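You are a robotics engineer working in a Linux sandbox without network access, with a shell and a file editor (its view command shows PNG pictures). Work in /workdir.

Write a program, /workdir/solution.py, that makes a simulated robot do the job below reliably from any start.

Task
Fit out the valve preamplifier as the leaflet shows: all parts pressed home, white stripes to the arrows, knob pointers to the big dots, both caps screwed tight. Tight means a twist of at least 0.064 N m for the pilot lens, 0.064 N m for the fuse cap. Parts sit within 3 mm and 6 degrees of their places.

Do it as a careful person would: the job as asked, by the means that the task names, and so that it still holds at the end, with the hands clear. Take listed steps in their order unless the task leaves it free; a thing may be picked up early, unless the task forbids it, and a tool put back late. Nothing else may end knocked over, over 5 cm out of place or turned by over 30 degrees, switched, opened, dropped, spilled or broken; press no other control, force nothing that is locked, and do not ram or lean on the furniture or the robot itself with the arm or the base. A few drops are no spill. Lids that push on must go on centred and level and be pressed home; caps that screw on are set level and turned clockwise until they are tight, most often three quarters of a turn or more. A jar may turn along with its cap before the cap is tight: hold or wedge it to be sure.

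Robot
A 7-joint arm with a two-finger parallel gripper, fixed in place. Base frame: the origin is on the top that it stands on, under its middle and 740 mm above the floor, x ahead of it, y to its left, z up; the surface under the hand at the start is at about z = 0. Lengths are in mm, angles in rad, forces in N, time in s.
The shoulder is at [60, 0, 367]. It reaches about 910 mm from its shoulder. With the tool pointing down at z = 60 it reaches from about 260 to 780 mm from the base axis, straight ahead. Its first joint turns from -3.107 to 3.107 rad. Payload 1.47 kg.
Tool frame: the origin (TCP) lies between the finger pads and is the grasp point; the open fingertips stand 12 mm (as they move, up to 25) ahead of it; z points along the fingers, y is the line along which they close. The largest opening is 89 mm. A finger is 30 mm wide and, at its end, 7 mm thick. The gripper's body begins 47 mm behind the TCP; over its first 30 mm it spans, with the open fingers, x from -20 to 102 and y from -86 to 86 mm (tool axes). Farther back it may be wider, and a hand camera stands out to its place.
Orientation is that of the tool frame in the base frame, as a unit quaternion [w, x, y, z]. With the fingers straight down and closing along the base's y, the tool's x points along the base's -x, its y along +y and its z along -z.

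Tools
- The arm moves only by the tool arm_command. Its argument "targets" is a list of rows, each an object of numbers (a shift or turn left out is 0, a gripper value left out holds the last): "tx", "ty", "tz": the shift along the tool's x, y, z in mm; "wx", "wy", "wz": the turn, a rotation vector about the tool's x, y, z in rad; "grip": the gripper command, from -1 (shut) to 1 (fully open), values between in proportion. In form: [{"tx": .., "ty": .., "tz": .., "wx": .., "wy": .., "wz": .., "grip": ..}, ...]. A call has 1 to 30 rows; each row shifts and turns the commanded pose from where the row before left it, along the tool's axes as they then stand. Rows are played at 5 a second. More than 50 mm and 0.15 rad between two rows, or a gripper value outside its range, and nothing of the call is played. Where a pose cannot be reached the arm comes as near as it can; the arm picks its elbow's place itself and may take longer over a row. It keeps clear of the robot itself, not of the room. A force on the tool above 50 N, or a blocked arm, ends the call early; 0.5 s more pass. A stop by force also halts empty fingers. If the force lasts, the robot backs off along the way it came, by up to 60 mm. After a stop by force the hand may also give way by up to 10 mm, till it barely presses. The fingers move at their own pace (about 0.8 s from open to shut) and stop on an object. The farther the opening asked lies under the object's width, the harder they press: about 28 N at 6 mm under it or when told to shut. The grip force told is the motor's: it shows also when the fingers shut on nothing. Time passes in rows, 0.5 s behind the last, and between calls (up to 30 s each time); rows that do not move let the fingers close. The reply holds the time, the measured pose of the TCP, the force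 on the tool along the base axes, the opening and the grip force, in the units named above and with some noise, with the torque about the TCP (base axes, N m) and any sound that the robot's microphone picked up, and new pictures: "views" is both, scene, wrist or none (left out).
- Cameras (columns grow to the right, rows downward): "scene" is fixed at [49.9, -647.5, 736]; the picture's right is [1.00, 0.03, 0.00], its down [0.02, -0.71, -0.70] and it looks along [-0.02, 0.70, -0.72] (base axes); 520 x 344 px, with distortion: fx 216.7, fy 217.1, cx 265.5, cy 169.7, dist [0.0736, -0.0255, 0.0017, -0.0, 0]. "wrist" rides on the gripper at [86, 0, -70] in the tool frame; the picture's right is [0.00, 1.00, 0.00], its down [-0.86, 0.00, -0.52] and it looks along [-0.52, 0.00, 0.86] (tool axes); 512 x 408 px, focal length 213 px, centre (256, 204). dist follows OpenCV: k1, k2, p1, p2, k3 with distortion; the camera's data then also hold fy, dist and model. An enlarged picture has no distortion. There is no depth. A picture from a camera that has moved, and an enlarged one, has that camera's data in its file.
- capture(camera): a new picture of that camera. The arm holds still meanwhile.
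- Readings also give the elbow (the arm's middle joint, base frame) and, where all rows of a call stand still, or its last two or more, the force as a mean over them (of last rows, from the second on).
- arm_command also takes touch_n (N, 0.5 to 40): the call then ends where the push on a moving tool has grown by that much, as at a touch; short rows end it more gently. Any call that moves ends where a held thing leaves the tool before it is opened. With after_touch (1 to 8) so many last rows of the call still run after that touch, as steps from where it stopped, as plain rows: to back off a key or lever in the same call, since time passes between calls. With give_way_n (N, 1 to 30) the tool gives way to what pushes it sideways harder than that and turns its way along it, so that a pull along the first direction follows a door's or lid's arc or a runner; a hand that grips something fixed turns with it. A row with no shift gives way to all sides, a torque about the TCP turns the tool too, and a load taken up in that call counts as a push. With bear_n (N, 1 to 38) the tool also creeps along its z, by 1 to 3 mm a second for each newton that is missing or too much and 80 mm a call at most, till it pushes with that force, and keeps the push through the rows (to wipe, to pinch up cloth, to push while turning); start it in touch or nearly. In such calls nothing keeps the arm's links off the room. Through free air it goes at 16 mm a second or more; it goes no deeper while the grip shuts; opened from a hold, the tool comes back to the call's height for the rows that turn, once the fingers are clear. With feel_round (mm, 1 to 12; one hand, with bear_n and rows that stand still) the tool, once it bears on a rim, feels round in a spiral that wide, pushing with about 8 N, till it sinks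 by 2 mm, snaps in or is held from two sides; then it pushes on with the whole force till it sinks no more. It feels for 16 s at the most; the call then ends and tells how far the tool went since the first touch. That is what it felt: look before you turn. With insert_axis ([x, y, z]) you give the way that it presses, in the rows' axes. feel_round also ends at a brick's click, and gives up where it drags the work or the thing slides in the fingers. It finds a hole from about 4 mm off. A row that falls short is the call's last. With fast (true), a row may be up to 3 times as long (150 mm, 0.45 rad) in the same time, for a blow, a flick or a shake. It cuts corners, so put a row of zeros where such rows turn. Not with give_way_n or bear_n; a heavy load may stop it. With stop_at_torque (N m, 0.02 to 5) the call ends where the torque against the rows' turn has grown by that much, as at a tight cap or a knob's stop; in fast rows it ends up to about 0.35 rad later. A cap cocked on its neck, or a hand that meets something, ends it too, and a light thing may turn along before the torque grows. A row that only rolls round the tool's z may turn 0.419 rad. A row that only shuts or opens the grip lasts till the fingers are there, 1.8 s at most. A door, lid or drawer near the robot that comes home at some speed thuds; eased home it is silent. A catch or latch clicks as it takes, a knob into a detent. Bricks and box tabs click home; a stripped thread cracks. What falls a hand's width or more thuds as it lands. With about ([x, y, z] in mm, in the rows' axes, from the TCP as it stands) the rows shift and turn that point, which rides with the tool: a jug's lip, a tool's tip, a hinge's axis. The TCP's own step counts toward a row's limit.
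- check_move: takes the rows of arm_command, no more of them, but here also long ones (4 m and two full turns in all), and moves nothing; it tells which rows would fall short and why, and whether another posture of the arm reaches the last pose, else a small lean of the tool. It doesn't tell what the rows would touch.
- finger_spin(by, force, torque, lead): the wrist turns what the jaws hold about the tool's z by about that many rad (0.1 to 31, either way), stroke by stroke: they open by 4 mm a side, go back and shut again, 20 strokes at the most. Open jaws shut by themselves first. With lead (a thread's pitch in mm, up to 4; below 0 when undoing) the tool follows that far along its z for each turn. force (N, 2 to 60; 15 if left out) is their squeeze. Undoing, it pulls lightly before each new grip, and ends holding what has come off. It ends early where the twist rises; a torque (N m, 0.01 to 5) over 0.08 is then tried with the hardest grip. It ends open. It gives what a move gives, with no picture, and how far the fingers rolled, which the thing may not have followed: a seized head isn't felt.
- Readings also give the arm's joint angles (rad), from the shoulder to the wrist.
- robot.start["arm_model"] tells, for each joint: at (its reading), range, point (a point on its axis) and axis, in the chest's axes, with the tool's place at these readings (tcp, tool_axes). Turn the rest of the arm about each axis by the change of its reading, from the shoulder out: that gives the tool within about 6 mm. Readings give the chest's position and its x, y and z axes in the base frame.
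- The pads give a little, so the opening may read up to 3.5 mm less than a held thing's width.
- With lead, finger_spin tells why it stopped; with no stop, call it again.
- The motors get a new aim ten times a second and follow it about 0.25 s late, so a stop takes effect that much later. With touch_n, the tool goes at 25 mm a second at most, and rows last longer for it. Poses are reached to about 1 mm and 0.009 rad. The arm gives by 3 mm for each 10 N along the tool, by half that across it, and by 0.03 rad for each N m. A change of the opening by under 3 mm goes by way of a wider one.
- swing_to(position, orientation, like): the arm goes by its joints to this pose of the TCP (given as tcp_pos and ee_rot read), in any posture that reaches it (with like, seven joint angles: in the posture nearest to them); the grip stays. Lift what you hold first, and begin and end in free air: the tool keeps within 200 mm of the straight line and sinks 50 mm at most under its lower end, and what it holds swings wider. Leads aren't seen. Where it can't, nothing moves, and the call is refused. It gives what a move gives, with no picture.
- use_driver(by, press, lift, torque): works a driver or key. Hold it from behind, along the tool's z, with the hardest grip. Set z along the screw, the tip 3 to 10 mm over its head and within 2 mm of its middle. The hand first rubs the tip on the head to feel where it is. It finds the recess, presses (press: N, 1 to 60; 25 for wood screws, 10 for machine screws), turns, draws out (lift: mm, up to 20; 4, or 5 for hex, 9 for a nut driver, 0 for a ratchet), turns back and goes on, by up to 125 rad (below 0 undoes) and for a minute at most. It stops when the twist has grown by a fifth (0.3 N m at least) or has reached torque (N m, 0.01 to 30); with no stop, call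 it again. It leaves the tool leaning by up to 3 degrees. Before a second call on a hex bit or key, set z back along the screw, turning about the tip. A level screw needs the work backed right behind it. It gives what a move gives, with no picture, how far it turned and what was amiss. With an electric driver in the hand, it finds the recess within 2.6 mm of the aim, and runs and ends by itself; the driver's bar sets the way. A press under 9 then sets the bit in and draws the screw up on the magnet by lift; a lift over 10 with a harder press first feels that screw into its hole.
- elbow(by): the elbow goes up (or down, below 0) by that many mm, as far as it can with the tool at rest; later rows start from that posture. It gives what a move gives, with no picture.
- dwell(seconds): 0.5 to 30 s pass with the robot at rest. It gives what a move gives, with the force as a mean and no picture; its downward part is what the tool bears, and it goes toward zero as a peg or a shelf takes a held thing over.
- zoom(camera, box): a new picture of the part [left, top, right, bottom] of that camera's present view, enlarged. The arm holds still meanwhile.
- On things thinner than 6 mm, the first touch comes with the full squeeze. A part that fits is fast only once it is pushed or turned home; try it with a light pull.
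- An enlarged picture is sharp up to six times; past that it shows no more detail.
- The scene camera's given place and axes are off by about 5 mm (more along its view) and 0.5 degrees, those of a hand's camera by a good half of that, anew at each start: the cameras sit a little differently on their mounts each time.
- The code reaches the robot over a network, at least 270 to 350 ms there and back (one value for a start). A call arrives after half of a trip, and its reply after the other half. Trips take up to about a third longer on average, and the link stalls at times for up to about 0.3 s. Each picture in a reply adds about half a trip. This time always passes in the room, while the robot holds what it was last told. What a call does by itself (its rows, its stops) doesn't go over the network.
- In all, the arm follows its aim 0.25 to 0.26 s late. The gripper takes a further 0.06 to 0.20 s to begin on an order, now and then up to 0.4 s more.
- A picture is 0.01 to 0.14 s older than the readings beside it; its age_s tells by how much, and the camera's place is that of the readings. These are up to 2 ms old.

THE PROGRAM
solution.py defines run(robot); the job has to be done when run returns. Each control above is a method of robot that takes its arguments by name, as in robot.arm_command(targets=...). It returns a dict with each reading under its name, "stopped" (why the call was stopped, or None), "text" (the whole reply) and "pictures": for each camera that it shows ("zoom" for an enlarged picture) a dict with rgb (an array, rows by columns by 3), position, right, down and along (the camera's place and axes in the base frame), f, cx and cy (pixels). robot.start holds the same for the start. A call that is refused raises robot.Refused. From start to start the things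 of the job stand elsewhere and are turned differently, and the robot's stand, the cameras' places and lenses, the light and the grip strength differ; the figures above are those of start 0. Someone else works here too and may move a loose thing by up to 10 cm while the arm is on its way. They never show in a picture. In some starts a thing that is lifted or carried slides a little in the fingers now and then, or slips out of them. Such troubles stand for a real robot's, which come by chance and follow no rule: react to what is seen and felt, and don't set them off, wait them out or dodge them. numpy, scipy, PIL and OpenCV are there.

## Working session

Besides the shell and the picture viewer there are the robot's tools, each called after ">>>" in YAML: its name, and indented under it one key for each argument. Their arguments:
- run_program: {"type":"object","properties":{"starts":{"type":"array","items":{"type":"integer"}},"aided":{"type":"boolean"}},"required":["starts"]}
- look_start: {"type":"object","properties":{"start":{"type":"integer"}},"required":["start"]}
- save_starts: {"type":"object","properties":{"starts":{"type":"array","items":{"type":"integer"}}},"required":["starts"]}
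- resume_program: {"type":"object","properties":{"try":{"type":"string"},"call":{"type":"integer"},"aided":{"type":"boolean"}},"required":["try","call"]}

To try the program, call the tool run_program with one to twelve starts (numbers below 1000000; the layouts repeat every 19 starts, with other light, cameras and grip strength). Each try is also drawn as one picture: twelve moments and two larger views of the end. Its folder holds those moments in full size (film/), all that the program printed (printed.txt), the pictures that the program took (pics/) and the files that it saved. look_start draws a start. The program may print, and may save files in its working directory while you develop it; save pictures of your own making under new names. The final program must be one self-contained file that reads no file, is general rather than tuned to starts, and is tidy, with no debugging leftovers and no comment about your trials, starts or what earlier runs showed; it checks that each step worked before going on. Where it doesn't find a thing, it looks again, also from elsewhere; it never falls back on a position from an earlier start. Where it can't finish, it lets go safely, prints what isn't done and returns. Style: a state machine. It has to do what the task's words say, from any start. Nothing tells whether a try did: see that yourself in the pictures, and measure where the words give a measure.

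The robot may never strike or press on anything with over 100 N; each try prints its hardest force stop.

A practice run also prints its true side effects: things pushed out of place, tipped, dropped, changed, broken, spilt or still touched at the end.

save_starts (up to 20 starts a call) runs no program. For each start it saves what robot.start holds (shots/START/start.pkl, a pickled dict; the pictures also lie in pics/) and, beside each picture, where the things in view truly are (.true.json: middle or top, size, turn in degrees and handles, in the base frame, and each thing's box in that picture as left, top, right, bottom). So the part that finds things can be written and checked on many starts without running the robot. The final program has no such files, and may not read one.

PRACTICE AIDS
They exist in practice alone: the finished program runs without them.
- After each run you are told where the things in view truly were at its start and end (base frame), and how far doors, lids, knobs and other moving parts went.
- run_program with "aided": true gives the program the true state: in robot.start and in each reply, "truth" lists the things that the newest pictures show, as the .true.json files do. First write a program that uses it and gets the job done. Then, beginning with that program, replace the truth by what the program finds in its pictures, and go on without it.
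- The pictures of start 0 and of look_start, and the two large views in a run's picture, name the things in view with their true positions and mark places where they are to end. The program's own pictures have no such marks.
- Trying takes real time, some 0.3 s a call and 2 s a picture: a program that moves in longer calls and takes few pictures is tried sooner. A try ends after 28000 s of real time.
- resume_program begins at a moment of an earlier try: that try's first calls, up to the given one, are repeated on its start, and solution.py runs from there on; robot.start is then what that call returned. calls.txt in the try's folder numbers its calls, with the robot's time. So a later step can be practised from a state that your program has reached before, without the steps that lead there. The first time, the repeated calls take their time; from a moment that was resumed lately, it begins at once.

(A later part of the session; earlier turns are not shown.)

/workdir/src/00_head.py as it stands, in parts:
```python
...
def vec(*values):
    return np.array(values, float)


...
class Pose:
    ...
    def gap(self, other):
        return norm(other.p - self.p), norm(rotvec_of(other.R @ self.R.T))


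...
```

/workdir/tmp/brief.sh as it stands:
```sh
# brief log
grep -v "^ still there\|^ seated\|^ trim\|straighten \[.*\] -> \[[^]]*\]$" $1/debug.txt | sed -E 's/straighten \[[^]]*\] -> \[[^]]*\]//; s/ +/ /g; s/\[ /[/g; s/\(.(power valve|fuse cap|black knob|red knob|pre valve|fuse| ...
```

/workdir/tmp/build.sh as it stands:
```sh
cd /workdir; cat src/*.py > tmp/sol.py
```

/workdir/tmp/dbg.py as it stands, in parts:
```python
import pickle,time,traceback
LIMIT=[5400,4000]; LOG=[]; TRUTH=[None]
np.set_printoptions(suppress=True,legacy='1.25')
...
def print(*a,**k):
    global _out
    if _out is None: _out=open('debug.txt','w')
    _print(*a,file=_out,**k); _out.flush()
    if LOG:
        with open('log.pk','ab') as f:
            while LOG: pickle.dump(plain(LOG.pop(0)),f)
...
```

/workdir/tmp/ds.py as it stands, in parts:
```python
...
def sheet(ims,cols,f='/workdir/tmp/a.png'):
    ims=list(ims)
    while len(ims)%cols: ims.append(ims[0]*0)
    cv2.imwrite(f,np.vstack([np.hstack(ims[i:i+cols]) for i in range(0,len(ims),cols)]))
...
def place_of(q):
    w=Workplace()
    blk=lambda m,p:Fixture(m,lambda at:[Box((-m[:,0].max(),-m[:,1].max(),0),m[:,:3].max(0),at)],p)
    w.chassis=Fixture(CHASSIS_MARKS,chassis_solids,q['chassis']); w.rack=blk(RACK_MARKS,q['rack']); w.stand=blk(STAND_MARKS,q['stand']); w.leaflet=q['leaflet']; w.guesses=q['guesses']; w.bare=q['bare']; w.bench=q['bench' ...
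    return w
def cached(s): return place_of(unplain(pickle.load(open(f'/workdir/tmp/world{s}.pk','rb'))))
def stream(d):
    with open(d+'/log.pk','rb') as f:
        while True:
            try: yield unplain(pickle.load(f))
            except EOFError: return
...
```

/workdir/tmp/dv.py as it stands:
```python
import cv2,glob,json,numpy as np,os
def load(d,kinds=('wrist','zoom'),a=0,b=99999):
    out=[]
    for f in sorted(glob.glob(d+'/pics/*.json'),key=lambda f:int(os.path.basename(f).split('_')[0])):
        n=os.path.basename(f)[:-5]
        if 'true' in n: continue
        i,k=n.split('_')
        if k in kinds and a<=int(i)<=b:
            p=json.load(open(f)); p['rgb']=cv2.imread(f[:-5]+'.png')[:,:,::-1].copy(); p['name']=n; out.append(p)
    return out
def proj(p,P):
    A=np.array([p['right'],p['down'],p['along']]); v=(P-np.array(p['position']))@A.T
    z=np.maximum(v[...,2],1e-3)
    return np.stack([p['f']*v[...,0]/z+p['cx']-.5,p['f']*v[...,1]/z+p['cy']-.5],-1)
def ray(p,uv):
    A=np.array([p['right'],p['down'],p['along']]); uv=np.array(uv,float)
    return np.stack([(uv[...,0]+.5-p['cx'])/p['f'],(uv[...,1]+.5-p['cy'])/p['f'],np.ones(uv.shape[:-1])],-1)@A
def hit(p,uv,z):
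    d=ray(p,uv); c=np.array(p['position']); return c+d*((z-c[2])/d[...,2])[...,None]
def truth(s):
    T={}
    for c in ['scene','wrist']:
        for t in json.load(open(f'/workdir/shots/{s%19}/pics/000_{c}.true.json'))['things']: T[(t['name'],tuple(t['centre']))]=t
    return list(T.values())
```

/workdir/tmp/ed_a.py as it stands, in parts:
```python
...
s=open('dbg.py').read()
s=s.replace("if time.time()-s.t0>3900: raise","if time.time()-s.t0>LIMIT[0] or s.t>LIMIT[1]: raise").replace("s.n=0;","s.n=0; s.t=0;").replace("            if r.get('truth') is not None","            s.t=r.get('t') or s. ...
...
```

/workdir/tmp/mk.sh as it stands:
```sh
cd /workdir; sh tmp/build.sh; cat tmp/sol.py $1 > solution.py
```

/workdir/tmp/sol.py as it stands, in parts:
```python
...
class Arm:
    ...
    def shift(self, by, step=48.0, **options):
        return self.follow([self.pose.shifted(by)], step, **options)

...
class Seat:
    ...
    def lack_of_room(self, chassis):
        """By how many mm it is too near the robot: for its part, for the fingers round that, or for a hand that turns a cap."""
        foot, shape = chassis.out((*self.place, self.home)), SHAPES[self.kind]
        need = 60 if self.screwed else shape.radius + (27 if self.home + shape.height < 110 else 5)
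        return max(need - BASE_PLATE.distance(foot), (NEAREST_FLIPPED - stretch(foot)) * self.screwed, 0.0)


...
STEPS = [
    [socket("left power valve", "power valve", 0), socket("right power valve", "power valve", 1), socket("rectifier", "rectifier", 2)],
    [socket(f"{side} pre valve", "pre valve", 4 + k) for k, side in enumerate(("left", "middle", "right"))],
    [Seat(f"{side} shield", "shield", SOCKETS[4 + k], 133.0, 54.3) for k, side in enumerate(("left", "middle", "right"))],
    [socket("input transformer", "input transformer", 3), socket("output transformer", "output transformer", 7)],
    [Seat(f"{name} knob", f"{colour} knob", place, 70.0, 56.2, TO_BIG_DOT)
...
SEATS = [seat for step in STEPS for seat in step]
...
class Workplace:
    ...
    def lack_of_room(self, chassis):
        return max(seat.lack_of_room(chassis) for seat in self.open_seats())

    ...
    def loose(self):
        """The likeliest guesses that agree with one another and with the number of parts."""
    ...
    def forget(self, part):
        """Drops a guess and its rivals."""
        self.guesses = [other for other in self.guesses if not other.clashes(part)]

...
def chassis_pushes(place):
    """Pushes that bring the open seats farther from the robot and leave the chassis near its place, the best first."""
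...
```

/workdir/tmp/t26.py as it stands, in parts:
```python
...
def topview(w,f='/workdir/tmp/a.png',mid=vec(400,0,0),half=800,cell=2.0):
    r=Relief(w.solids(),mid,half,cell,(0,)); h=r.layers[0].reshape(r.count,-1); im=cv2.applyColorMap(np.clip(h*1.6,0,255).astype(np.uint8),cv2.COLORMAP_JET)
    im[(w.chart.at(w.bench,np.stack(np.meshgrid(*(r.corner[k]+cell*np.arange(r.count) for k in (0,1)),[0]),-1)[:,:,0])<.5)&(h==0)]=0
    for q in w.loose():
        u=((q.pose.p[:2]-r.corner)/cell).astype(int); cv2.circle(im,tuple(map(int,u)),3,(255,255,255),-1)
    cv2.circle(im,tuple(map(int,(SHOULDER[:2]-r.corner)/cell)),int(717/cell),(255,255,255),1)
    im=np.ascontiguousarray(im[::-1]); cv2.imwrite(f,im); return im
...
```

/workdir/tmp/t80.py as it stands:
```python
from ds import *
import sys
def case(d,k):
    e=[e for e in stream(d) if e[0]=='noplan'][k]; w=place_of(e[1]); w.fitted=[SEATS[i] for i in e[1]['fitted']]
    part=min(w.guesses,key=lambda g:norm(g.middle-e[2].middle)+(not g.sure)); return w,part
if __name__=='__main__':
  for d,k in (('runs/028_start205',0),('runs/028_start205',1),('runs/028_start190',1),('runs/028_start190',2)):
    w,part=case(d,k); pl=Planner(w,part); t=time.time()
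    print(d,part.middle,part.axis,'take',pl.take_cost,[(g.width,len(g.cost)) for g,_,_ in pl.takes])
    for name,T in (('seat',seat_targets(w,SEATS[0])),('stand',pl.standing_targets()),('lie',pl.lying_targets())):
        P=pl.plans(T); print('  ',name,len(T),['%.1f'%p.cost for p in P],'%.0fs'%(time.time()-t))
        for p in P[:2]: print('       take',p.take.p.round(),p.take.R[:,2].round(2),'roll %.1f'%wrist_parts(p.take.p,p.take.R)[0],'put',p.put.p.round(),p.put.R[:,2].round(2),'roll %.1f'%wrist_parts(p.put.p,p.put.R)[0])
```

```bash
cd /workdir; sh tmp/brief.sh runs/030_start214 200 | head -48; cat tmp/ds.py
```

```text
calibrated ['0.95'] [390.1 -276.1 -0. ] [2.3 1.1 -1.8 0.2 0.6 6.9]
calibrated ['0.95'] [390. -276.1 -0. ] [2.1 0.8 -1.8 -0.4 0.9 7.6]
survey [390. -276.1 -0. ] -180.0 19 [2.069 0.818 -1.786 -0. 0.001 0.008]
early []
== bulb t 130
 identify bulb [237. -435. 14.] 0.46: [bulb:0.37/0.61, bulb:0.37/0.61]
 study bulb [236.7 -434.2 14. ] [0. 0. 1.] mark 1.00 views 2 TRUE[75.3 -10.8 -4. ] tilt 0/0
 plan 0.8 seat slant 0 gap 7.0 w 11.0
 take miss [-0. 0.2 0.5] width 10.8 force [-1. -1.4 1.4] 28.0
DROP bulb [252. -383. 205.]
carry: dropped
 recover [252. -383. 205.] [-0.5 1. 0.2] 66.8 None [-1.667, 0.065, 0.56, 2.36, -0.047, 0.735, 1.421] TRUE[-69.6 20.2 -165.5] tilt 0/0
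 seek bulb [252. -383. 20.] 200 [([222, -431, 6], 0.26), ([274, -534, 146], 0.11), ([180, -364, 14], 0.11), ([223, -430, 6], 0.1)]
== bulb t 181
 identify bulb [222. -431. 6.] 0.26: [bulb:0.32/0.66, bulb:0.32/0.67, bulb:0.30/0.48, fuse:0.11/0.30, shield:0.16/0.27]
 study bulb [221.2 -430.9 5.5] [-0.96 -0.27 0. ] mark 1.00 views 2 TRUE[-39.2 67.9 4.5] tilt 0/90
 plan 4.5 [-43. -502. 7.] slant 75 gap 7.0 w 11.0
 take miss [-0.3 -0.5 -0.1] width 11.0 force [-0.2 0.3 -0.3] 27.7
 in hand: 0.62/0.62 [-1. 0. 0.] share 0.77 moved [-0. 0. -0.] 0.1 mark 0.0 0.00 TRUE[63.9 238.8 -17.2] tilt 0/90
== bulb t 234
 identify bulb [-54. -492. 7.] 0.32: [bulb:0.31/0.48, bulb:0.30/0.50, bulb:0.30/0.66, bulb:0.26/0.45, fuse:0.08/0.31]
 study bulb [-54.6 -493.7 5.5] [-0.74 0.67 0. ] mark 1.00 views 2 TRUE[65.6 240.7 4.5] tilt 0/90
 plan 3.0 [-54. -492. 0.] slant 30 gap 7.0 w 11.0
 take miss [0.1 0.2 -0.8] width 11.0 force [0.1 0.3 -0.8] 27.6
 in hand: 0.56/0.56 [0. 1. 0.] share 0.85 moved [-0.2 -0. -0.2] 0.0 mark 0.0 0.00 TRUE[64.3 237.4 -22.9] tilt 0/0
== bulb t 286
 identify bulb [-54. -492. 14.] 0.30: [bulb:0.34/0.62, bulb:0.34/0.60]
 study bulb [-53.8 -491.2 14. ] [0. 0. 1.] mark 1.00 views 2 TRUE[64.8 238.2 -4. ] tilt 0/0
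 plan 0.5 seat slant 0 gap 7.0 w 11.0
 take miss [0.1 0. 0.2] width 10.6 force [-0.1 -0.7 0.5] 28.0
 fixture 0.94 [-0.1 0.2 -0. ] in hand: 0.68/0.67 [-2. 0. 0.] share 0.60 moved [0. -0. 0.] 0.0 mark 0.0 0.00 TRUE[-206.3 105.8 -93.6] tilt 0/0
== fuse t 334
 identify fuse [217. -64. 16.] 0.30: [fuse:0.28/0.90, fuse:0.21/0.91]
 study fuse [217.8 -63.6 16. ] [-0. -0. 1.] mark 1.00 views 2 TRUE[0.2 0.6 -0. ] tilt 0/0
 plan 0.5 seat slant 15 gap 7.0 w 6
 take miss [-0.1 -0.1 -0.1] width 6.4 force [0.3 0.5 0.4] 27.2
DROP fuse [207. -118. 204.]
carry: dropped
 recover [207. -118. 204.] [0.5 -0.5 0.2] 66.3 None [-0.707, -0.641, 0.093, 2.944, 0.005, 1.08, -0.194] TRUE[-16.7 22.2 -173.6] tilt 90/1
 seek fuse [207. -118. 20.] 200 [([188, -94, 3], 0.2), ([188, -94, 3], 0.19), ([232, -306, 58], 0.17), ([192, -96, 3], 0.15)]
== fuse t 384
 identify fuse [188. -94. 3.] 0.20: [fuse:0.22/0.74, fuse:0.21/0.70, fuse:0.16/0.31, fuse:0.15/0.53]
 study fuse [187.3 -93.6 3.1] [0.96 -0.27 0. ] mark 1.00 views 2 TRUE[-0.3 -0.4 -0.1] tilt 90/90
 no plan; take cost inf
 no push among 0
== fuse t 421
 identify fuse [187. -94. 3.] 0.22: [fuse:0.25/0.72, fuse:0.24/0.54, fuse:0.16/0.45, fuse:0.14/0.49]
 study fuse [186.6 -93.6 3. ] [-0.96 0.27 -0. ] mark 1.00 views 2 TRUE[0.4 -0.4 0. ] tilt 90/90
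import sys; sys.path.insert(0,'/workdir/tmp')
from dv import load, truth
from sol import *
import pickle,glob,time,os
np.set_printoptions(precision=2,suppress=True,legacy='1.25',linewidth=200)
def rundir(s): return glob.glob(f'/workdir/runs/01[34]_start{s}')[0]
def survey(s,cal=True):
    L=Lens(); f=f'/workdir/tmp/cal{s}.pk'
    if cal and os.path.exists(f): d=pickle.load(open(f,'rb')); L.error=d['error']; L.bench_tint=d.get('table_tint',d.get('bench_tint'))
    return [Picture(p,L,88.8) for p in load(rundir(s),('zoom',))]
def things(s):
    T={}
    for t in truth(s)+pickle.load(open(rundir(s)+'/truth.pk','rb')): T[(t['name'],tuple(np.round(np.array(t['centre'])/1)))]=t
    out=[]
    for t in T.values():
        if not any(o['name']==t['name'] and norm(np.subtract(o['centre'],t['centre']))<8 for o in out): out.append(t)
    return out
def chassis_true(s):
    t=[t for t in things(s) if 'chassis' in t['name']][0]; return upright([*t['centre'][:2],0],t['yaw']*DEG)
def gam(i,g=.6): return np.ascontiguousarray((255*(i[:,:,::-1]/255.)**g).astype(np.uint8))
NAMES={'tall glass valve':['power valve'],'rectifier glass valve':['rectifier'],'short glass valve':['pre valve'],'valve shield':['shield'],'input transformer':['input transformer'],'output transformer':['output transformer'],'pointer knob':['black knob','red knob'],'pilot bulb':['bulb'],'cartridge fuse':['fuse'],'pilot lens':['lens'],'fuse cap':['fuse cap']}
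def crop(part,P,k=0,size=110,scr=(),draw=True):
    m=part.middle; V=[p for p in P if p.inside(p.project(m),15) and not hidden(m,p.camera.p,scr)]
    if not V: return np.zeros((size,size,3),np.uint8)
    V.sort(key=lambda p:-p.scale(m)); p=V[min(k,len(V)-1)]; u=p.project(m); h=p.scale(m)*max(part.shape.height*.65,25); z=size/2/h
    M=np.array([[z,0,size/2-z*u[0]],[0,z,size/2-z*u[1]]]); im=gam(cv2.warpAffine(p.rgb,M,(size,size),flags=cv2.INTER_CUBIC))
    if draw:
        e=p.project(part.pose.out(part.shape.edges(part.pose.into(p.camera.p),3)[0]))@M[:,:2].T+M[:,2]
        for q in e.round().astype(int):
            if 0<=q[0]<size and 0<=q[1]<size: im[q[1],q[0]]=(0,255,255)
    return im
def label(im,t):
    cv2.putText(im,t,(1,10),0,.36,(0,0,0),3); cv2.putText(im,t,(1,10),0,.36,(255,255,255),1); return im
def sheet(ims,cols,f='/workdir/tmp/a.png'):
    ims=list(ims)
    while len(ims)%cols: ims.append(ims[0]*0)
    cv2.imwrite(f,np.vstack([np.hstack(ims[i:i+cols]) for i in range(0,len(ims),cols)]))
def unplain(o,L=None):
    if isinstance(o,dict):
        if o.get('cls')=='Lens' and L is not None: return L
        d={k:unplain(v,L) for k,v in o.items() if k!='cls'}
        if 'cls' not in o: return d
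        x=globals()[o['cls']].__new__(globals()[o['cls']]); x.__dict__.update(d); return x
    if isinstance(o,list): return [unplain(v,L) for v in o]
    return o
def logof(d):
    o=pickle.load(open(d+'/log.pk','rb')); g=unplain(o,unplain(o['lens'])); w=Workplace(); q=g['place']
    blk=lambda m,p:Fixture(m,lambda at:[Box((-m[:,0].max(),-m[:,1].max(),0),m[:,:3].max(0),at)],p)
    w.chassis=Fixture(CHASSIS_MARKS,chassis_solids,q['chassis']); w.rack=blk(RACK_MARKS,q['rack']); w.stand=blk(STAND_MARKS,q['stand']); w.leaflet=q['leaflet']; w.guesses=q['guesses']; w.bare=q['bare']; w.bench=q['bench']; w.chart=Chart(q['chassis'].p,720,4.0)
    return g,w
def plain(o):
    if isinstance(o,dict): return {k:plain(v) for k,v in o.items()}
    if isinstance(o,(list,tuple)): return [plain(v) for v in o]
    if isinstance(o,(Pose,Part,Picture,Lens)): return dict(plain(o.__dict__),cls=type(o).__name__)
    return o
def place_of(q):
    w=Workplace()
    blk=lambda m,p:Fixture(m,lambda at:[Box((-m[:,0].max(),-m[:,1].max(),0),m[:,:3].max(0),at)],p)
    w.chassis=Fixture(CHASSIS_MARKS,chassis_solids,q['chassis']); w.rack=blk(RACK_MARKS,q['rack']); w.stand=blk(STAND_MARKS,q['stand']); w.leaflet=q['leaflet']; w.guesses=q['guesses']; w.bare=q['bare']; w.bench=q['bench']; w.chart=Chart(q['chassis'].p,720,4.0)
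    return w
def cached(s): return place_of(unplain(pickle.load(open(f'/workdir/tmp/world{s}.pk','rb'))))
def stream(d):
    with open(d+'/log.pk','rb') as f:
        while True:
            try: yield unplain(pickle.load(f))
            except EOFError: return
def overlay(pic,part,size=200,pose=None):
    im=gam(pic.rgb); pose=pose or part.pose
    e=pic.project(pose.out(part.shape.edges(pose.into(pic.camera.p),2)[0]))
    k=size/im.shape[0]; im=cv2.resize(im,None,fx=k,fy=k,interpolation=cv2.INTER_AREA)
    for q in ((e+.5)*k-.5).round().astype(int):
        if 0<=q[0]<im.shape[1] and 0<=q[1]<im.shape[0]: im[q[1],q[0]]=(0,255,255)
    return im
```

```bash
cd /workdir; cat > tmp/t94.py <<'EOF'
from t81 import *
from t26 import topview
ims=[]
for d in ('runs/030_start215',):
    e=[e for e in stream(d) if e[0]=='world'][0]; w=place_of(e[1]); w.chassis_home=w.chassis.pose
    ims.append(topview(w,mid=vec(250,350,0),half=400,cell=1.6))
    for k,step in enumerate(STEPS):
        for n in range(6):
            lack=w.lack_of_room(w.chassis.pose)
            if lack<=2: break
            t=time.time(); P=chassis_pushes(w); print('step',k,'lack %.1f'%lack,len(P),'%.0fs'%(time.time()-t),np.round(w.chassis_home.gap(w.chassis.pose),2))
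            if not P: break
            print('    push',P[0].start.p.round(),P[0].shift.round(),'%.1f'%P[0].cost); w.chassis.pose=P[0].outcome
        for seat in step:
            part=next(p for p in w.loose() if p.kind==seat.kind); w.forget(part); w.fitted.append(seat)
        if k==3: ims.append(topview(w,mid=vec(250,350,0),half=400,cell=1.6))
    print(np.round(w.chassis_home.gap(w.chassis.pose),2),[round(s.lack_of_room(w.chassis.pose),1) for s in SEATS])
sheet(ims,2)
EOF
OMP_NUM_THREADS=1 python3 tmp/t94.py
```

```text
Traceback (most recent call last):
  File "/workdir/tmp/t94.py", line 5, in <module>
    e=[e for e in stream(d) if e[0]=='world'][0]; w=place_of(e[1]); w.chassis_home=w.chassis.pose
                  ~~~~~~^^^
  File "/workdir/tmp/ds.py", line 63, in stream
    with open(d+'/log.pk','rb') as f:
         ~~~~^^^^^^^^^^^^^^^^^^
FileNotFoundError: [Errno 2] No such file or directory: 'runs/030_start215/log.pk'
```

View /workdir/tmp/a.png

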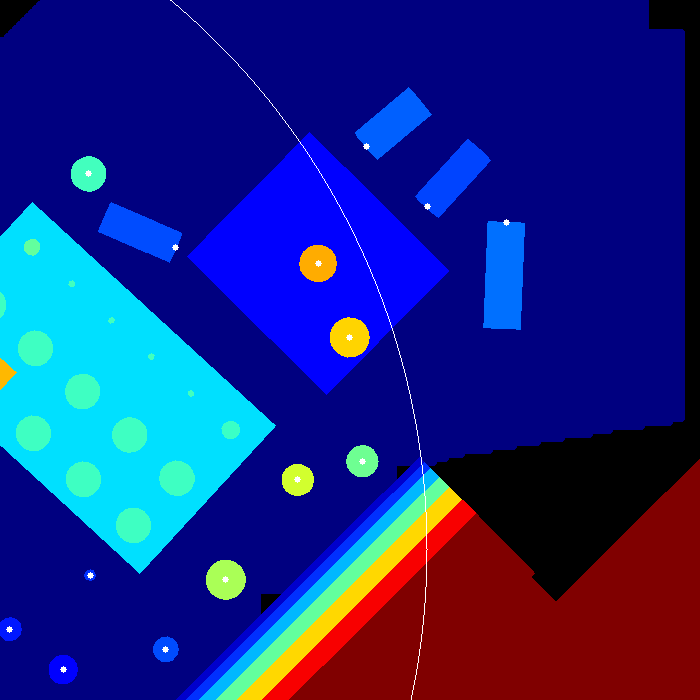

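```bash
cd /workdir; ls tmp/world*.pk | wc -l; ls runs/*/log.pk | wc -l; du -sh runs; python3 - <<'EOF'
s=open('tmp/t94.py').read()
s=s.replace("e=[e for e in stream(d) if e[0]=='world'][0]; w=place_of(e[1]);","w=cached(25);")
open('tmp/t94.py','w').write(s)
EOF
OMP_NUM_THREADS=1 python3 tmp/t94.py
```

```text
19
17
586M	runs
step 0 lack 49.8 102 5s [0. 0.]
    push [185. 170.  65.] [ 1. 20.  0.] -2.5
step 0 lack 32.5 56 3s [14.52  0.02]
    push [391. 216.  48.] [-20.   1.   0.] 0.1
step 0 lack 24.6 15 2s [18.42  0.07]
    push [378. 225.  48.] [-13.   2.   0.] 0.5
step 0 lack 20.6 3 1s [23.42  0.09]
    push [ 10. 342.  49.] [13. -2.  0.] 1.2
step 0 lack 21.0 3 1s [17.54  0.1 ]
    push [384. 264.  48.] [-13.   2.   0.] 1.2
step 0 lack 19.0 0 1s [23.44  0.1 ]
step 1 lack 19.0 0 1s [23.44  0.1 ]
step 2 lack 19.0 91 5s [23.44  0.1 ]
    push [179. 183.  48.] [ 3. 20.  0.] -1.3
step 2 lack 4.2 53 3s [34.28  0.1 ]
    push [ 16. 423.  45.] [13. -2.  0.] 0.5
[31.34  0.13] [-0.0, -0.0, -0.0, -0.0, -0.0, -0.0, -0.0, -0.0, -0.0, -0.0, -0.0, -0.0, -0.0, -0.0, -0.0, -0.0, -0.0, 1.2, 0.0]
```

```bash
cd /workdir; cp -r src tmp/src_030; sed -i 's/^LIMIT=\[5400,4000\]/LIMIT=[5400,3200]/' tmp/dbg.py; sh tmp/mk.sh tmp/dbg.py
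```

```text
(no output)
```

>>> run_program:
  starts: [247,249,253,254,256,258,259,262,263,264]

```text
start 247: the program ran to its end; ended at 1995 s after 1104 calls; force stops 0; side effects: none; picture: runs/031_start247/film.png
truly, at the start (base frame, mm): preamplifier chassis middle [437.0, 162.0, 56.0], turned 137.0 degrees; short glass valve middle [801.0, 371.0, 15.0], turned -37.0 degrees; short glass valve middle [491.0, 317.0, 15.0], turned 47.0 degrees; short glass valve middle [712.0, 89.0, 39.0], turned 74.0 degrees; tall glass valve middle [854.0, 274.0, 19.0], turned 178.0 degrees; tall glass valve middle [795.0, 200.0, 18.0], turned 0.0 degrees; rectifier glass valve middle [649.0, 70.0, 47.0], turned -49.0 degrees; input transformer middle [741.0, 426.0, 18.0], turned -50.0 degrees; output transformer middle [439.0, 375.0, 35.0], turned 67.0 degrees; valve shield middle [576.0, -30.0, 43.0], turned -89.0 degrees; valve shield middle [309.0, -283.0, 43.0], turned -78.0 degrees; valve shield middle [67.0, -170.0, 43.0], turned -156.0 degrees; pointer knob middle [413.0, -121.0, 10.0], turned 43.0 degrees; pointer knob middle [327.0, -31.0, 10.0], turned 176.0 degrees; pointer knob middle [335.0, -218.0, 10.0], turned -42.0 degrees; pointer knob middle [421.0, -188.0, 10.0], turned 96.0 degrees
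truly, at the end (base frame, mm): preamplifier chassis middle [437.0, 162.0, 56.0], turned 137.0 degrees; tall glass valve middle [433.0, 70.0, 109.0], turned 138.0 degrees; tall glass valve middle [484.0, 24.0, 109.0], turned 137.0 degrees; rectifier glass valve middle [383.0, 116.0, 103.0], turned 137.0 degrees; input transformer middle [527.0, 71.0, 91.0], turned 137.0 degrees; output transformer middle [338.0, 244.0, 91.0], turned 137.0 degrees; valve shield middle [480.0, 114.0, 97.0], turned -47.0 degrees; valve shield middle [433.0, 158.0, 97.0], turned 65.0 degrees; valve shield middle [386.0, 201.0, 97.0], turned -79.0 degrees; pointer knob middle [541.0, 156.0, 66.0], turned 135.0 degrees; pointer knob middle [461.0, 229.0, 66.0], turned 135.0 degrees; pointer knob middle [501.0, 193.0, 66.0], turned 139.0 degrees; pointer knob middle [422.0, 266.0, 66.0], turned 137.0 degrees; pilot lens middle [581.0, 119.0, 74.0], turned -169.0 degrees; fuse cap middle [382.0, 302.0, 78.0], turned -123.0 degrees; valve block middle [668.0, 286.0, 10.0], turned -135.0 degrees
fitted 19 t 1994.9 cpu 190 MB 231

start 249: the program ran to its end; ended at 1709 s after 999 calls; force stops 1, the hardest at 50 N; side effects: none; picture: runs/031_start249/film.png
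truly, at the start (base frame, mm): preamplifier chassis middle [255.0, 355.0, 56.0], turned -92.0 degrees; short glass valve middle [151.0, 684.0, 39.0], turned -158.0 degrees; short glass valve middle [441.0, 584.0, 39.0], turned -23.0 degrees; short glass valve middle [102.0, 485.0, 39.0], turned 177.0 degrees; tall glass valve middle [447.0, 499.0, 19.0], turned -176.0 degrees; tall glass valve middle [112.0, 587.0, 19.0], turned -46.0 degrees; rectifier glass valve middle [-1.0, 579.0, 47.0], turned 149.0 degrees; input transformer middle [485.0, 654.0, 35.0], turned -73.0 degrees; output transformer middle [470.0, 719.0, 35.0], turned -148.0 degrees; valve shield middle [422.0, 395.0, 43.0], turned -165.0 degrees; valve shield middle [389.0, 14.0, 43.0], turned -49.0 degrees; valve shield middle [524.0, 9.0, 43.0], turned 132.0 degrees; pointer knob middle [326.0, -69.0, 10.0], turned 81.0 degrees; pointer knob middle [46.0, 383.0, 10.0], turned -14.0 degrees; pointer knob middle [345.0, 148.0, 10.0], turned 49.0 degrees; pointer knob middle [393.0, 275.0, 10.0], turned 85.0 degrees
truly, at the end (base frame, mm): preamplifier chassis middle [266.0, 355.0, 56.0], turned -90.0 degrees; short glass valve middle [273.0, 291.0, 95.0], turned -90.0 degrees; tall glass valve middle [335.0, 483.0, 109.0], turned -91.0 degrees; tall glass valve middle [336.0, 415.0, 109.0], turned -91.0 degrees; rectifier glass valve middle [336.0, 347.0, 103.0], turned -88.0 degrees; input transformer middle [271.0, 483.0, 91.0], turned -90.0 degrees; output transformer middle [273.0, 227.0, 91.0], turned -89.0 degrees; valve shield middle [273.0, 291.0, 97.0], turned 170.0 degrees; valve shield middle [272.0, 419.0, 97.0], turned -62.0 degrees; valve shield middle [272.0, 355.0, 97.0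], turned -107.0 degrees; pointer knob middle [201.0, 273.0, 66.0], turned -88.0 degrees; pointer knob middle [200.0, 327.0, 66.0], turned -90.0 degrees; pointer knob middle [200.0, 381.0, 66.0], turned -89.0 degrees; pointer knob middle [200.0, 435.0, 66.0], turned -90.0 degrees; pilot lens middle [199.0, 489.0, 74.0], turned -52.0 degrees; fuse cap middle [201.0, 219.0, 78.0], turned -129.0 degrees
fitted 19 t 1709.2 cpu 120 MB 223

start 253: the program ran to its end; ended at 1849 s after 1087 calls; force stops 2, the hardest at 50 N; side effects: none; picture: runs/031_start253/film.png
truly, at the start (base frame, mm): preamplifier chassis middle [208.0, 288.0, 56.0], turned -3.0 degrees; cartridge fuse middle [189.0, 120.0, 16.0], turned 85.0 degrees; short glass valve middle [128.0, 435.0, 39.0], turned 152.0 degrees; short glass valve middle [194.0, 690.0, 39.0], turned 56.0 degrees; short glass valve middle [18.0, 617.0, 39.0], turned 60.0 degrees; tall glass valve middle [397.0, 663.0, 19.0], turned -170.0 degrees; tall glass valve middle [370.0, 734.0, 20.0], turned -36.0 degrees; rectifier glass valve middle [275.0, 435.0, 47.0], turned 137.0 degrees; input transformer middle [426.0, 384.0, 35.0], turned -68.0 degrees; output transformer middle [105.0, 548.0, 35.0], turned 132.0 degrees; valve shield middle [389.0, 77.0, 43.0], turned -140.0 degrees; valve shield middle [422.0, 148.0, 43.0], turned 156.0 degrees; valve shield middle [258.0, 126.0, 43.0], turned -26.0 degrees; pointer knob middle [429.0, 291.0, 10.0], turned -84.0 degrees; pointer knob middle [399.0, -55.0, 10.0], turned -154.0 degrees; pointer knob middle [416.0, 220.0, 10.0], turned -80.0 degrees
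truly, at the end (base frame, mm): preamplifier chassis middle [202.0, 324.0, 56.0], turned -8.0 degrees; short glass valve middle [140.0, 340.0, 95.0], turned -11.0 degrees; short glass valve middle [267.0, 321.0, 95.0], turned -9.0 degrees; short glass valve middle [203.0, 330.0, 95.0], turned -7.0 degrees; tall glass valve middle [86.0, 412.0, 109.0], turned -9.0 degrees; tall glass valve middle [153.0, 402.0, 109.0], turned -9.0 degrees; rectifier glass valve middle [220.0, 393.0, 103.0], turned -6.0 degrees; input transformer middle [77.0, 349.0, 91.0], turned -7.0 degrees; output transformer middle [330.0, 312.0, 91.0], turned -6.0 degrees; valve shield middle [140.0, 340.0, 97.0], turned -162.0 degrees; valve shield middle [267.0, 321.0, 97.0], turned -104.0 degrees; valve shield middle [203.0, 330.0, 97.0], turned -119.0 degrees; pointer knob middle [273.0, 248.0, 66.0], turned -8.0 degrees; pointer knob middle [166.0, 263.0, 66.0], turned -8.0 degrees; pointer knob middle [220.0, 255.0, 66.0], turned -7.0 degrees; pointer knob middle [113.0, 271.0, 66.0], turned -13.0 degrees
fitted 19 t 1848.8 cpu 143 MB 233

start 254: the program ran to its end; ended at 1659 s after 958 calls; force stops 0; side effects: none; picture: runs/031_start254/film.png
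truly, at the start (base frame, mm): preamplifier chassis middle [286.0, 336.0, 56.0], turned -90.0 degrees; cartridge fuse middle [158.0, 67.0, 16.0], turned 102.0 degrees; short glass valve middle [72.0, 464.0, 39.0], turned 61.0 degrees; short glass valve middle [42.0, 660.0, 39.0], turned 107.0 degrees; short glass valve middle [127.0, 542.0, 39.0], turned 134.0 degrees; tall glass valve middle [284.0, 753.0, 18.0], turned 82.0 degrees; tall glass valve middle [474.0, 634.0, 19.0], turned -57.0 degrees; rectifier glass valve middle [121.0, 314.0, 47.0], turned -69.0 degrees; input transformer middle [477.0, 714.0, 35.0], turned 55.0 degrees; output transformer middle [62.0, 552.0, 35.0], turned -66.0 degrees; valve shield middle [433.0, 421.0, 43.0], turned 63.0 degrees; valve shield middle [401.0, -120.0, 43.0], turned 97.0 degrees; valve shield middle [439.0, 213.0, 43.0], turned -77.0 degrees; pointer knob middle [506.0, 53.0, 10.0], turned 83.0 degrees; pointer knob middle [429.0, -20.0, 10.0], turned -137.0 degrees; pointer knob middle [440.0, 144.0, 10.0], turned 74.0 degrees
truly, at the end (base frame, mm): preamplifier chassis middle [286.0, 336.0, 56.0], turned -90.0 degrees; short glass valve middle [291.0, 272.0, 95.0], turned -89.0 degrees; tall glass valve middle [356.0, 395.0, 109.0], turned -90.0 degrees; tall glass valve middle [357.0, 463.0, 109.0], turned -90.0 degrees; rectifier glass valve middle [356.0, 327.0, 103.0], turned -91.0 degrees; input transformer middle [293.0, 464.0, 91.0], turned -91.0 degrees; output transformer middle [291.0, 208.0, 91.0], turned -90.0 degrees; valve shield middle [291.0, 272.0, 97.0], turned 33.0 degrees; valve shield middle [292.0, 400.0, 97.0], turned -21.0 degrees; valve shield middle [292.0, 336.0, 97.0],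 turned 73.0 degrees; pointer knob middle [219.0, 256.0, 66.0], turned -90.0 degrees; pointer knob middle [220.0, 310.0, 66.0], turned -90.0 degrees; pointer knob middle [220.0, 364.0, 66.0], turned -90.0 degrees; pointer knob middle [220.0, 418.0, 66.0], turned -90.0 degrees; pilot lens middle [221.0, 472.0, 74.0], turned 129.0 degrees; fuse cap middle [219.0, 202.0, 78.0], turned 179.0 degrees
fitted 19 t 1659.0 cpu 126 MB 230

start 256: the program ran to its end; ended at 1884 s after 1078 calls; force stops 0; side effects: none; picture: runs/031_start256/film.png
truly, at the start (base frame, mm): preamplifier chassis middle [335.0, -208.0, 56.0], turned 180.0 degrees; cartridge fuse middle [61.0, -196.0, 16.0], turned -37.0 degrees; short glass valve middle [693.0, -393.0, 39.0], turned 62.0 degrees; short glass valve middle [635.0, -360.0, 39.0], turned -106.0 degrees; short glass valve middle [450.0, -379.0, 39.0], turned -121.0 degrees; tall glass valve middle [737.0, -292.0, 19.0], turned -4.0 degrees; tall glass valve middle [580.0, -395.0, 19.0], turned 0.0 degrees; rectifier glass valve middle [377.0, -371.0, 47.0], turned 154.0 degrees; input transformer middle [590.0, -12.0, 35.0], turned -50.0 degrees; output transformer middle [484.0, -34.0, 35.0], turned -91.0 degrees; valve shield middle [211.0, -39.0, 43.0], turned -79.0 degrees; valve shield middle [197.0, -376.0, 43.0], turned 32.0 degrees; valve shield middle [44.0, -317.0, 43.0], turned 83.0 degrees; pointer knob middle [338.0, -61.0, 10.0], turned -159.0 degrees; pointer knob middle [64.0, -258.0, 10.0], turned 101.0 degrees; pointer knob middle [135.0, -189.0, 10.0], turned -82.0 degrees
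truly, at the end (base frame, mm): preamplifier chassis middle [334.0, -208.0, 56.0], turned 180.0 degrees; short glass valve middle [270.0, -214.0, 95.0], turned 179.0 degrees; short glass valve middle [334.0, -214.0, 95.0], turned -179.0 degrees; tall glass valve middle [394.0, -278.0, 109.0], turned 179.0 degrees; tall glass valve middle [462.0, -278.0, 109.0], turned 179.0 degrees; rectifier glass valve middle [326.0, -278.0, 103.0], turned -180.0 degrees; input transformer middle [462.0, -214.0, 91.0], turned -179.0 degrees; output transformer middle [206.0, -214.0, 91.0], turned 179.0 degrees; valve shield middle [334.0, -214.0, 97.0], turned -100.0 degrees; valve shield middle [270.0, -214.0, 97.0], turned 175.0 degrees; valve shield middle [398.0, -214.0, 97.0], turned -1.0 degrees; pointer knob middle [253.0, -142.0, 66.0], turned 179.0 degrees; pointer knob middle [361.0, -142.0, 66.0], turned 178.0 degrees; pointer knob middle [307.0, -142.0, 66.0], turned -177.0 degrees; pointer knob middle [415.0, -142.0, 66.0], turned 179.0 degrees; pilot lens middle [469.0, -142.0, 74.0], turned 78.0 degrees
fitted 19 t 1883.4 cpu 183 MB 224

start 258: the program ran to its end; ended at 1783 s after 1029 calls; force stops 0; side effects: none; picture: runs/031_start258/film.png
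truly, at the start (base frame, mm): preamplifier chassis middle [258.0, 298.0, 56.0], turned -93.0 degrees; short glass valve middle [-4.0, 377.0, 39.0], turned 32.0 degrees; short glass valve middle [88.0, 667.0, 39.0], turned 171.0 degrees; short glass valve middle [456.0, 649.0, 39.0], turned 112.0 degrees; tall glass valve middle [338.0, 635.0, 59.0], turned -110.0 degrees; tall glass valve middle [111.0, 514.0, 18.0], turned -76.0 degrees; rectifier glass valve middle [438.0, 447.0, 47.0], turned -152.0 degrees; input transformer middle [23.0, 599.0, 35.0], turned -23.0 degrees; output transformer middle [509.0, 552.0, 35.0], turned -122.0 degrees; valve shield middle [508.0, 14.0, 43.0], turned 172.0 degrees; valve shield middle [437.0, 86.0, 43.0], turned 113.0 degrees; valve shield middle [374.0, -170.0, 43.0], turned 48.0 degrees; pointer knob middle [404.0, 228.0, 10.0], turned 65.0 degrees; pointer knob middle [436.0, 301.0, 10.0], turned -116.0 degrees; pointer knob middle [314.0, 89.0, 10.0], turned 138.0 degrees; pointer knob middle [455.0, -127.0, 10.0], turned -125.0 degrees
truly, at the end (base frame, mm): preamplifier chassis middle [271.0, 298.0, 56.0], turned -91.0 degrees; short glass valve middle [277.0, 298.0, 95.0], turned -92.0 degrees; short glass valve middle [276.0, 234.0, 95.0], turned -92.0 degrees; tall glass valve middle [342.0, 425.0, 109.0], turned -91.0 degrees; tall glass valve middle [342.0, 357.0, 109.0], turned -89.0 degrees; rectifier glass valve middle [341.0, 289.0, 103.0], turned -90.0 degrees; input transformer middle [278.0, 426.0, 91.0], turned -91.0 degrees; output transformer middle [276.0, 170.0, 91.0], turned -91.0 degrees; valve shield middle [276.0, 234.0, 97.0], turned -124.0 degrees; valve shield middle [277.0, 298.0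, 97.0], turned 179.0 degrees; valve shield middle [278.0, 362.0, 97.0], turned -69.0 degrees; pointer knob middle [206.0, 379.0, 66.0], turned -91.0 degrees; pointer knob middle [205.0, 271.0, 66.0], turned -93.0 degrees; pointer knob middle [205.0, 325.0, 66.0], turned -91.0 degrees; pointer knob middle [204.0, 217.0, 66.0], turned -92.0 degrees; pilot lens middle [206.0, 433.0, 74.0], turned 52.0 degrees
fitted 19 t 1783.0 cpu 118 MB 235

start 259: the program ran to its end; ended at 1679 s after 989 calls; force stops 0; side effects: none; picture: runs/031_start259/film.png
truly, at the start (base frame, mm): preamplifier chassis middle [275.0, 190.0, 56.0], turned -90.0 degrees; short glass valve middle [72.0, 346.0, 39.0], turned 28.0 degrees; short glass valve middle [112.0, 614.0, 39.0], turned 40.0 degrees; short glass valve middle [420.0, 590.0, 39.0], turned -84.0 degrees; tall glass valve middle [194.0, 635.0, 21.0], turned 24.0 degrees; tall glass valve middle [150.0, 398.0, 19.0], turned 5.0 degrees; rectifier glass valve middle [413.0, 482.0, 47.0], turned -63.0 degrees; input transformer middle [431.0, 331.0, 35.0], turned 70.0 degrees; output transformer middle [503.0, 448.0, 35.0], turned 148.0 degrees; valve shield middle [322.0, -46.0, 43.0], turned -164.0 degrees; valve shield middle [423.0, 224.0, 43.0], turned 71.0 degrees; valve shield middle [379.0, -189.0, 43.0], turned 113.0 degrees; pointer knob middle [414.0, 41.0, 10.0], turned -76.0 degrees; pointer knob middle [427.0, -40.0, 10.0], turned -175.0 degrees; pointer knob middle [390.0, -100.0, 10.0], turned 94.0 degrees; pointer knob middle [211.0, -204.0, 10.0], turned 32.0 degrees
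truly, at the end (base frame, mm): preamplifier chassis middle [275.0, 190.0, 56.0], turned -90.0 degrees; short glass valve middle [281.0, 126.0, 95.0], turned -89.0 degrees; tall glass valve middle [345.0, 318.0, 109.0], turned -90.0 degrees; tall glass valve middle [345.0, 250.0, 109.0], turned -88.0 degrees; rectifier glass valve middle [345.0, 182.0, 103.0], turned -91.0 degrees; input transformer middle [281.0, 318.0, 91.0], turned -90.0 degrees; output transformer middle [281.0, 62.0, 91.0], turned -91.0 degrees; valve shield middle [281.0, 190.0, 97.0], turned -79.0 degrees; valve shield middle [281.0, 254.0, 97.0], turned -174.0 degrees; valve shield middle [281.0, 126.0, 97.0], turned -103.0 degrees; pointer knob middle [209.0, 271.0, 66.0], turned -91.0 degrees; pointer knob middle [209.0, 163.0, 66.0], turned -91.0 degrees; pointer knob middle [209.0, 217.0, 66.0], turned -92.0 degrees; pointer knob middle [209.0, 109.0, 66.0], turned -87.0 degrees; pilot lens middle [209.0, 325.0, 74.0], turned 7.0 degrees; fuse cap middle [209.0, 55.0, 78.0], turned -34.0 degrees
fitted 19 t 1678.5 cpu 131 MB 236

start 262: the program ran to its end; ended at 1548 s after 904 calls; force stops 0; side effects: none; picture: runs/031_start262/film.png
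truly, at the start (base frame, mm): preamplifier chassis middle [390.0, -275.0, 56.0], turned 180.0 degrees; cartridge fuse middle [249.0, -114.0, 16.0], turned -27.0 degrees; short glass valve middle [633.0, -18.0, 39.0], turned 127.0 degrees; short glass valve middle [603.0, -122.0, 39.0], turned 116.0 degrees; short glass valve middle [371.0, -70.0, 39.0], turned -172.0 degrees; tall glass valve middle [695.0, -398.0, 19.0], turned -76.0 degrees; tall glass valve middle [448.0, -47.0, 19.0], turned 126.0 degrees; rectifier glass valve middle [702.0, -489.0, 47.0], turned -75.0 degrees; input transformer middle [760.0, -122.0, 35.0], turned -139.0 degrees; output transformer middle [594.0, -426.0, 18.0], turned -3.0 degrees; valve shield middle [-17.0, -386.0, 43.0], turned -177.0 degrees; valve shield middle [59.0, -461.0, 43.0], turned 101.0 degrees; valve shield middle [65.0, -206.0, 43.0], turned -118.0 degrees; pointer knob middle [-14.0, -454.0, 10.0], turned -142.0 degrees; pointer knob middle [186.0, -364.0, 10.0], turned -161.0 degrees; pointer knob middle [151.0, -482.0, 10.0], turned 98.0 degrees
truly, at the end (base frame, mm): preamplifier chassis middle [390.0, -275.0, 56.0], turned -180.0 degrees; short glass valve middle [326.0, -281.0, 95.0], turned 180.0 degrees; tall glass valve middle [450.0, -345.0, 109.0], turned 180.0 degrees; tall glass valve middle [518.0, -345.0, 109.0], turned -179.0 degrees; rectifier glass valve middle [382.0, -345.0, 103.0], turned 180.0 degrees; input transformer middle [518.0, -281.0, 91.0], turned 177.0 degrees; output transformer middle [262.0, -281.0, 91.0], turned 179.0 degrees; valve shield middle [390.0, -281.0, 97.0], turned -126.0 degrees; valve shield middle [454.0, -281.0, 97.0], turned 40.0 degrees; valve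 shield middle [326.0, -281.0, 97.0], turned -33.0 degrees; pointer knob middle [309.0, -209.0, 66.0], turned 180.0 degrees; pointer knob middle [417.0, -209.0, 66.0], turned -178.0 degrees; pointer knob middle [363.0, -209.0, 66.0], turned 179.0 degrees; pointer knob middle [471.0, -209.0, 66.0], turned -179.0 degrees; pilot lens middle [525.0, -209.0, 74.0], turned -31.0 degrees; fuse cap middle [255.0, -209.0, 78.0], turned 76.0 degrees
fitted 19 t 1547.7 cpu 114 MB 217

start 263: the program ran to its end; ended at 1730 s after 1022 calls; force stops 0; side effects: none; picture: runs/031_start263/film.png
truly, at the start (base frame, mm): preamplifier chassis middle [470.0, 81.0, 56.0], turned -135.0 degrees; short glass valve middle [423.0, 412.0, 39.0], turned -105.0 degrees; short glass valve middle [641.0, 490.0, 39.0], turned -80.0 degrees; short glass valve middle [423.0, 273.0, 39.0], turned 31.0 degrees; tall glass valve middle [739.0, 180.0, 19.0], turned -35.0 degrees; tall glass valve middle [611.0, 6.0, 19.0], turned -6.0 degrees; rectifier glass valve middle [402.0, 341.0, 47.0], turned -91.0 degrees; input transformer middle [864.0, 186.0, 35.0], turned 156.0 degrees; output transformer middle [702.0, 413.0, 35.0], turned 122.0 degrees; valve shield middle [315.0, -385.0, 43.0], turned 123.0 degrees; valve shield middle [359.0, -150.0, 43.0], turned -129.0 degrees; valve shield middle [134.0, -170.0, 43.0], turned -48.0 degrees; pointer knob middle [370.0, 247.0, 10.0], turned 152.0 degrees; pointer knob middle [262.0, -171.0, 10.0], turned 47.0 degrees; pointer knob middle [452.0, -271.0, 10.0], turned 83.0 degrees; pointer knob middle [200.0, -137.0, 10.0], turned 108.0 degrees
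truly, at the end (base frame, mm): preamplifier chassis middle [470.0, 81.0, 56.0], turned -135.0 degrees; short glass valve middle [429.0, 32.0, 95.0], turned -136.0 degrees; tall glass valve middle [610.0, 122.0, 109.0], turned -136.0 degrees; tall glass valve middle [562.0, 74.0, 109.0], turned -136.0 degrees; rectifier glass valve middle [514.0, 26.0, 103.0], turned -134.0 degrees; input transformer middle [565.0, 168.0, 91.0], turned -136.0 degrees; output transformer middle [384.0, -14.0, 91.0], turned -135.0 degrees; valve shield middle [474.0, 77.0, 97.0], turned -88.0 degrees; valve shield middle [519.0, 122.0, 97.0], turned 37.0 degrees; valve shield middle [429.0, 32.0, 97.0], turned -57.0 degrees; pointer knob middle [481.0, 185.0, 66.0], turned -133.0 degrees; pointer knob middle [404.0, 109.0, 66.0], turned -132.0 degrees; pointer knob middle [442.0, 147.0, 66.0], turned -137.0 degrees; pointer knob middle [366.0, 71.0, 66.0], turned -133.0 degrees; pilot lens middle [519.0, 223.0, 74.0], turned 31.0 degrees; fuse cap middle [328.0, 32.0, 78.0], turned 170.0 degrees
fitted 19 t 1730.3 cpu 130 MB 233

start 264: the program ran to its end; ended at 1977 s after 1158 calls; force stops 1, the hardest at 50 N; side effects: none; picture: runs/031_start264/film.png
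truly, at the start (base frame, mm): preamplifier chassis middle [138.0, 377.0, 56.0], turned 13.0 degrees; short glass valve middle [77.0, 561.0, 39.0], turned -102.0 degrees; short glass valve middle [341.0, 567.0, 24.0], turned -160.0 degrees; tall glass valve middle [445.0, 469.0, 19.0], turned -150.0 degrees; tall glass valve middle [267.0, 560.0, 18.0], turned -90.0 degrees; rectifier glass valve middle [483.0, 681.0, 47.0], turned 107.0 degrees; input transformer middle [404.0, 609.0, 35.0], turned -11.0 degrees; output transformer middle [367.0, 479.0, 35.0], turned 102.0 degrees; valve shield middle [434.0, 257.0, 43.0], turned -56.0 degrees; valve shield middle [384.0, 130.0, 43.0], turned -144.0 degrees; valve shield middle [275.0, 72.0, 43.0], turned -143.0 degrees; pointer knob middle [360.0, -25.0, 10.0], turned 173.0 degrees; pointer knob middle [288.0, -20.0, 10.0], turned -51.0 degrees; pointer knob middle [469.0, 121.0, 10.0], turned 135.0 degrees; pointer knob middle [532.0, 90.0, 10.0], turned -8.0 degrees; pilot bulb middle [344.0, 227.0, 14.0], turned 89.0 degrees
truly, at the end (base frame, mm): preamplifier chassis middle [139.0, 380.0, 56.0], turned 16.0 degrees; short glass valve middle [198.0, 403.0, 95.0], turned 16.0 degrees; short glass valve middle [137.0, 385.0, 95.0], turned 14.0 degrees; tall glass valve middle [-4.0, 411.0, 109.0], turned 17.0 degrees; tall glass valve middle [61.0, 430.0, 109.0], turned 16.0 degrees; rectifier glass valve middle [127.0, 449.0, 103.0], turned 17.0 degrees; input transformer middle [14.0, 349.0, 91.0], turned 17.0 degrees; output transformer middle [260.0, 421.0, 91.0], turned 16.0 degrees; valve shield middle [198.0, 403.0, 97.0], turned -29.0 degrees; valve shield middle [137.0, 385.0, 97.0], turned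 -170.0 degrees; valve shield middle [75.0, 367.0, 97.0], turned -107.0 degrees; pointer knob middle [79.0, 294.0, 66.0], turned 16.0 degrees; pointer knob middle [183.0, 324.0, 66.0], turned 15.0 degrees; pointer knob middle [131.0, 309.0, 66.0], turned 15.0 degrees; pointer knob middle [235.0, 339.0, 66.0], turned 16.0 degrees; pilot lens middle [27.0, 278.0, 74.0], turned 74.0 degrees
fitted 19 t 1976.8 cpu 166 MB 230
```

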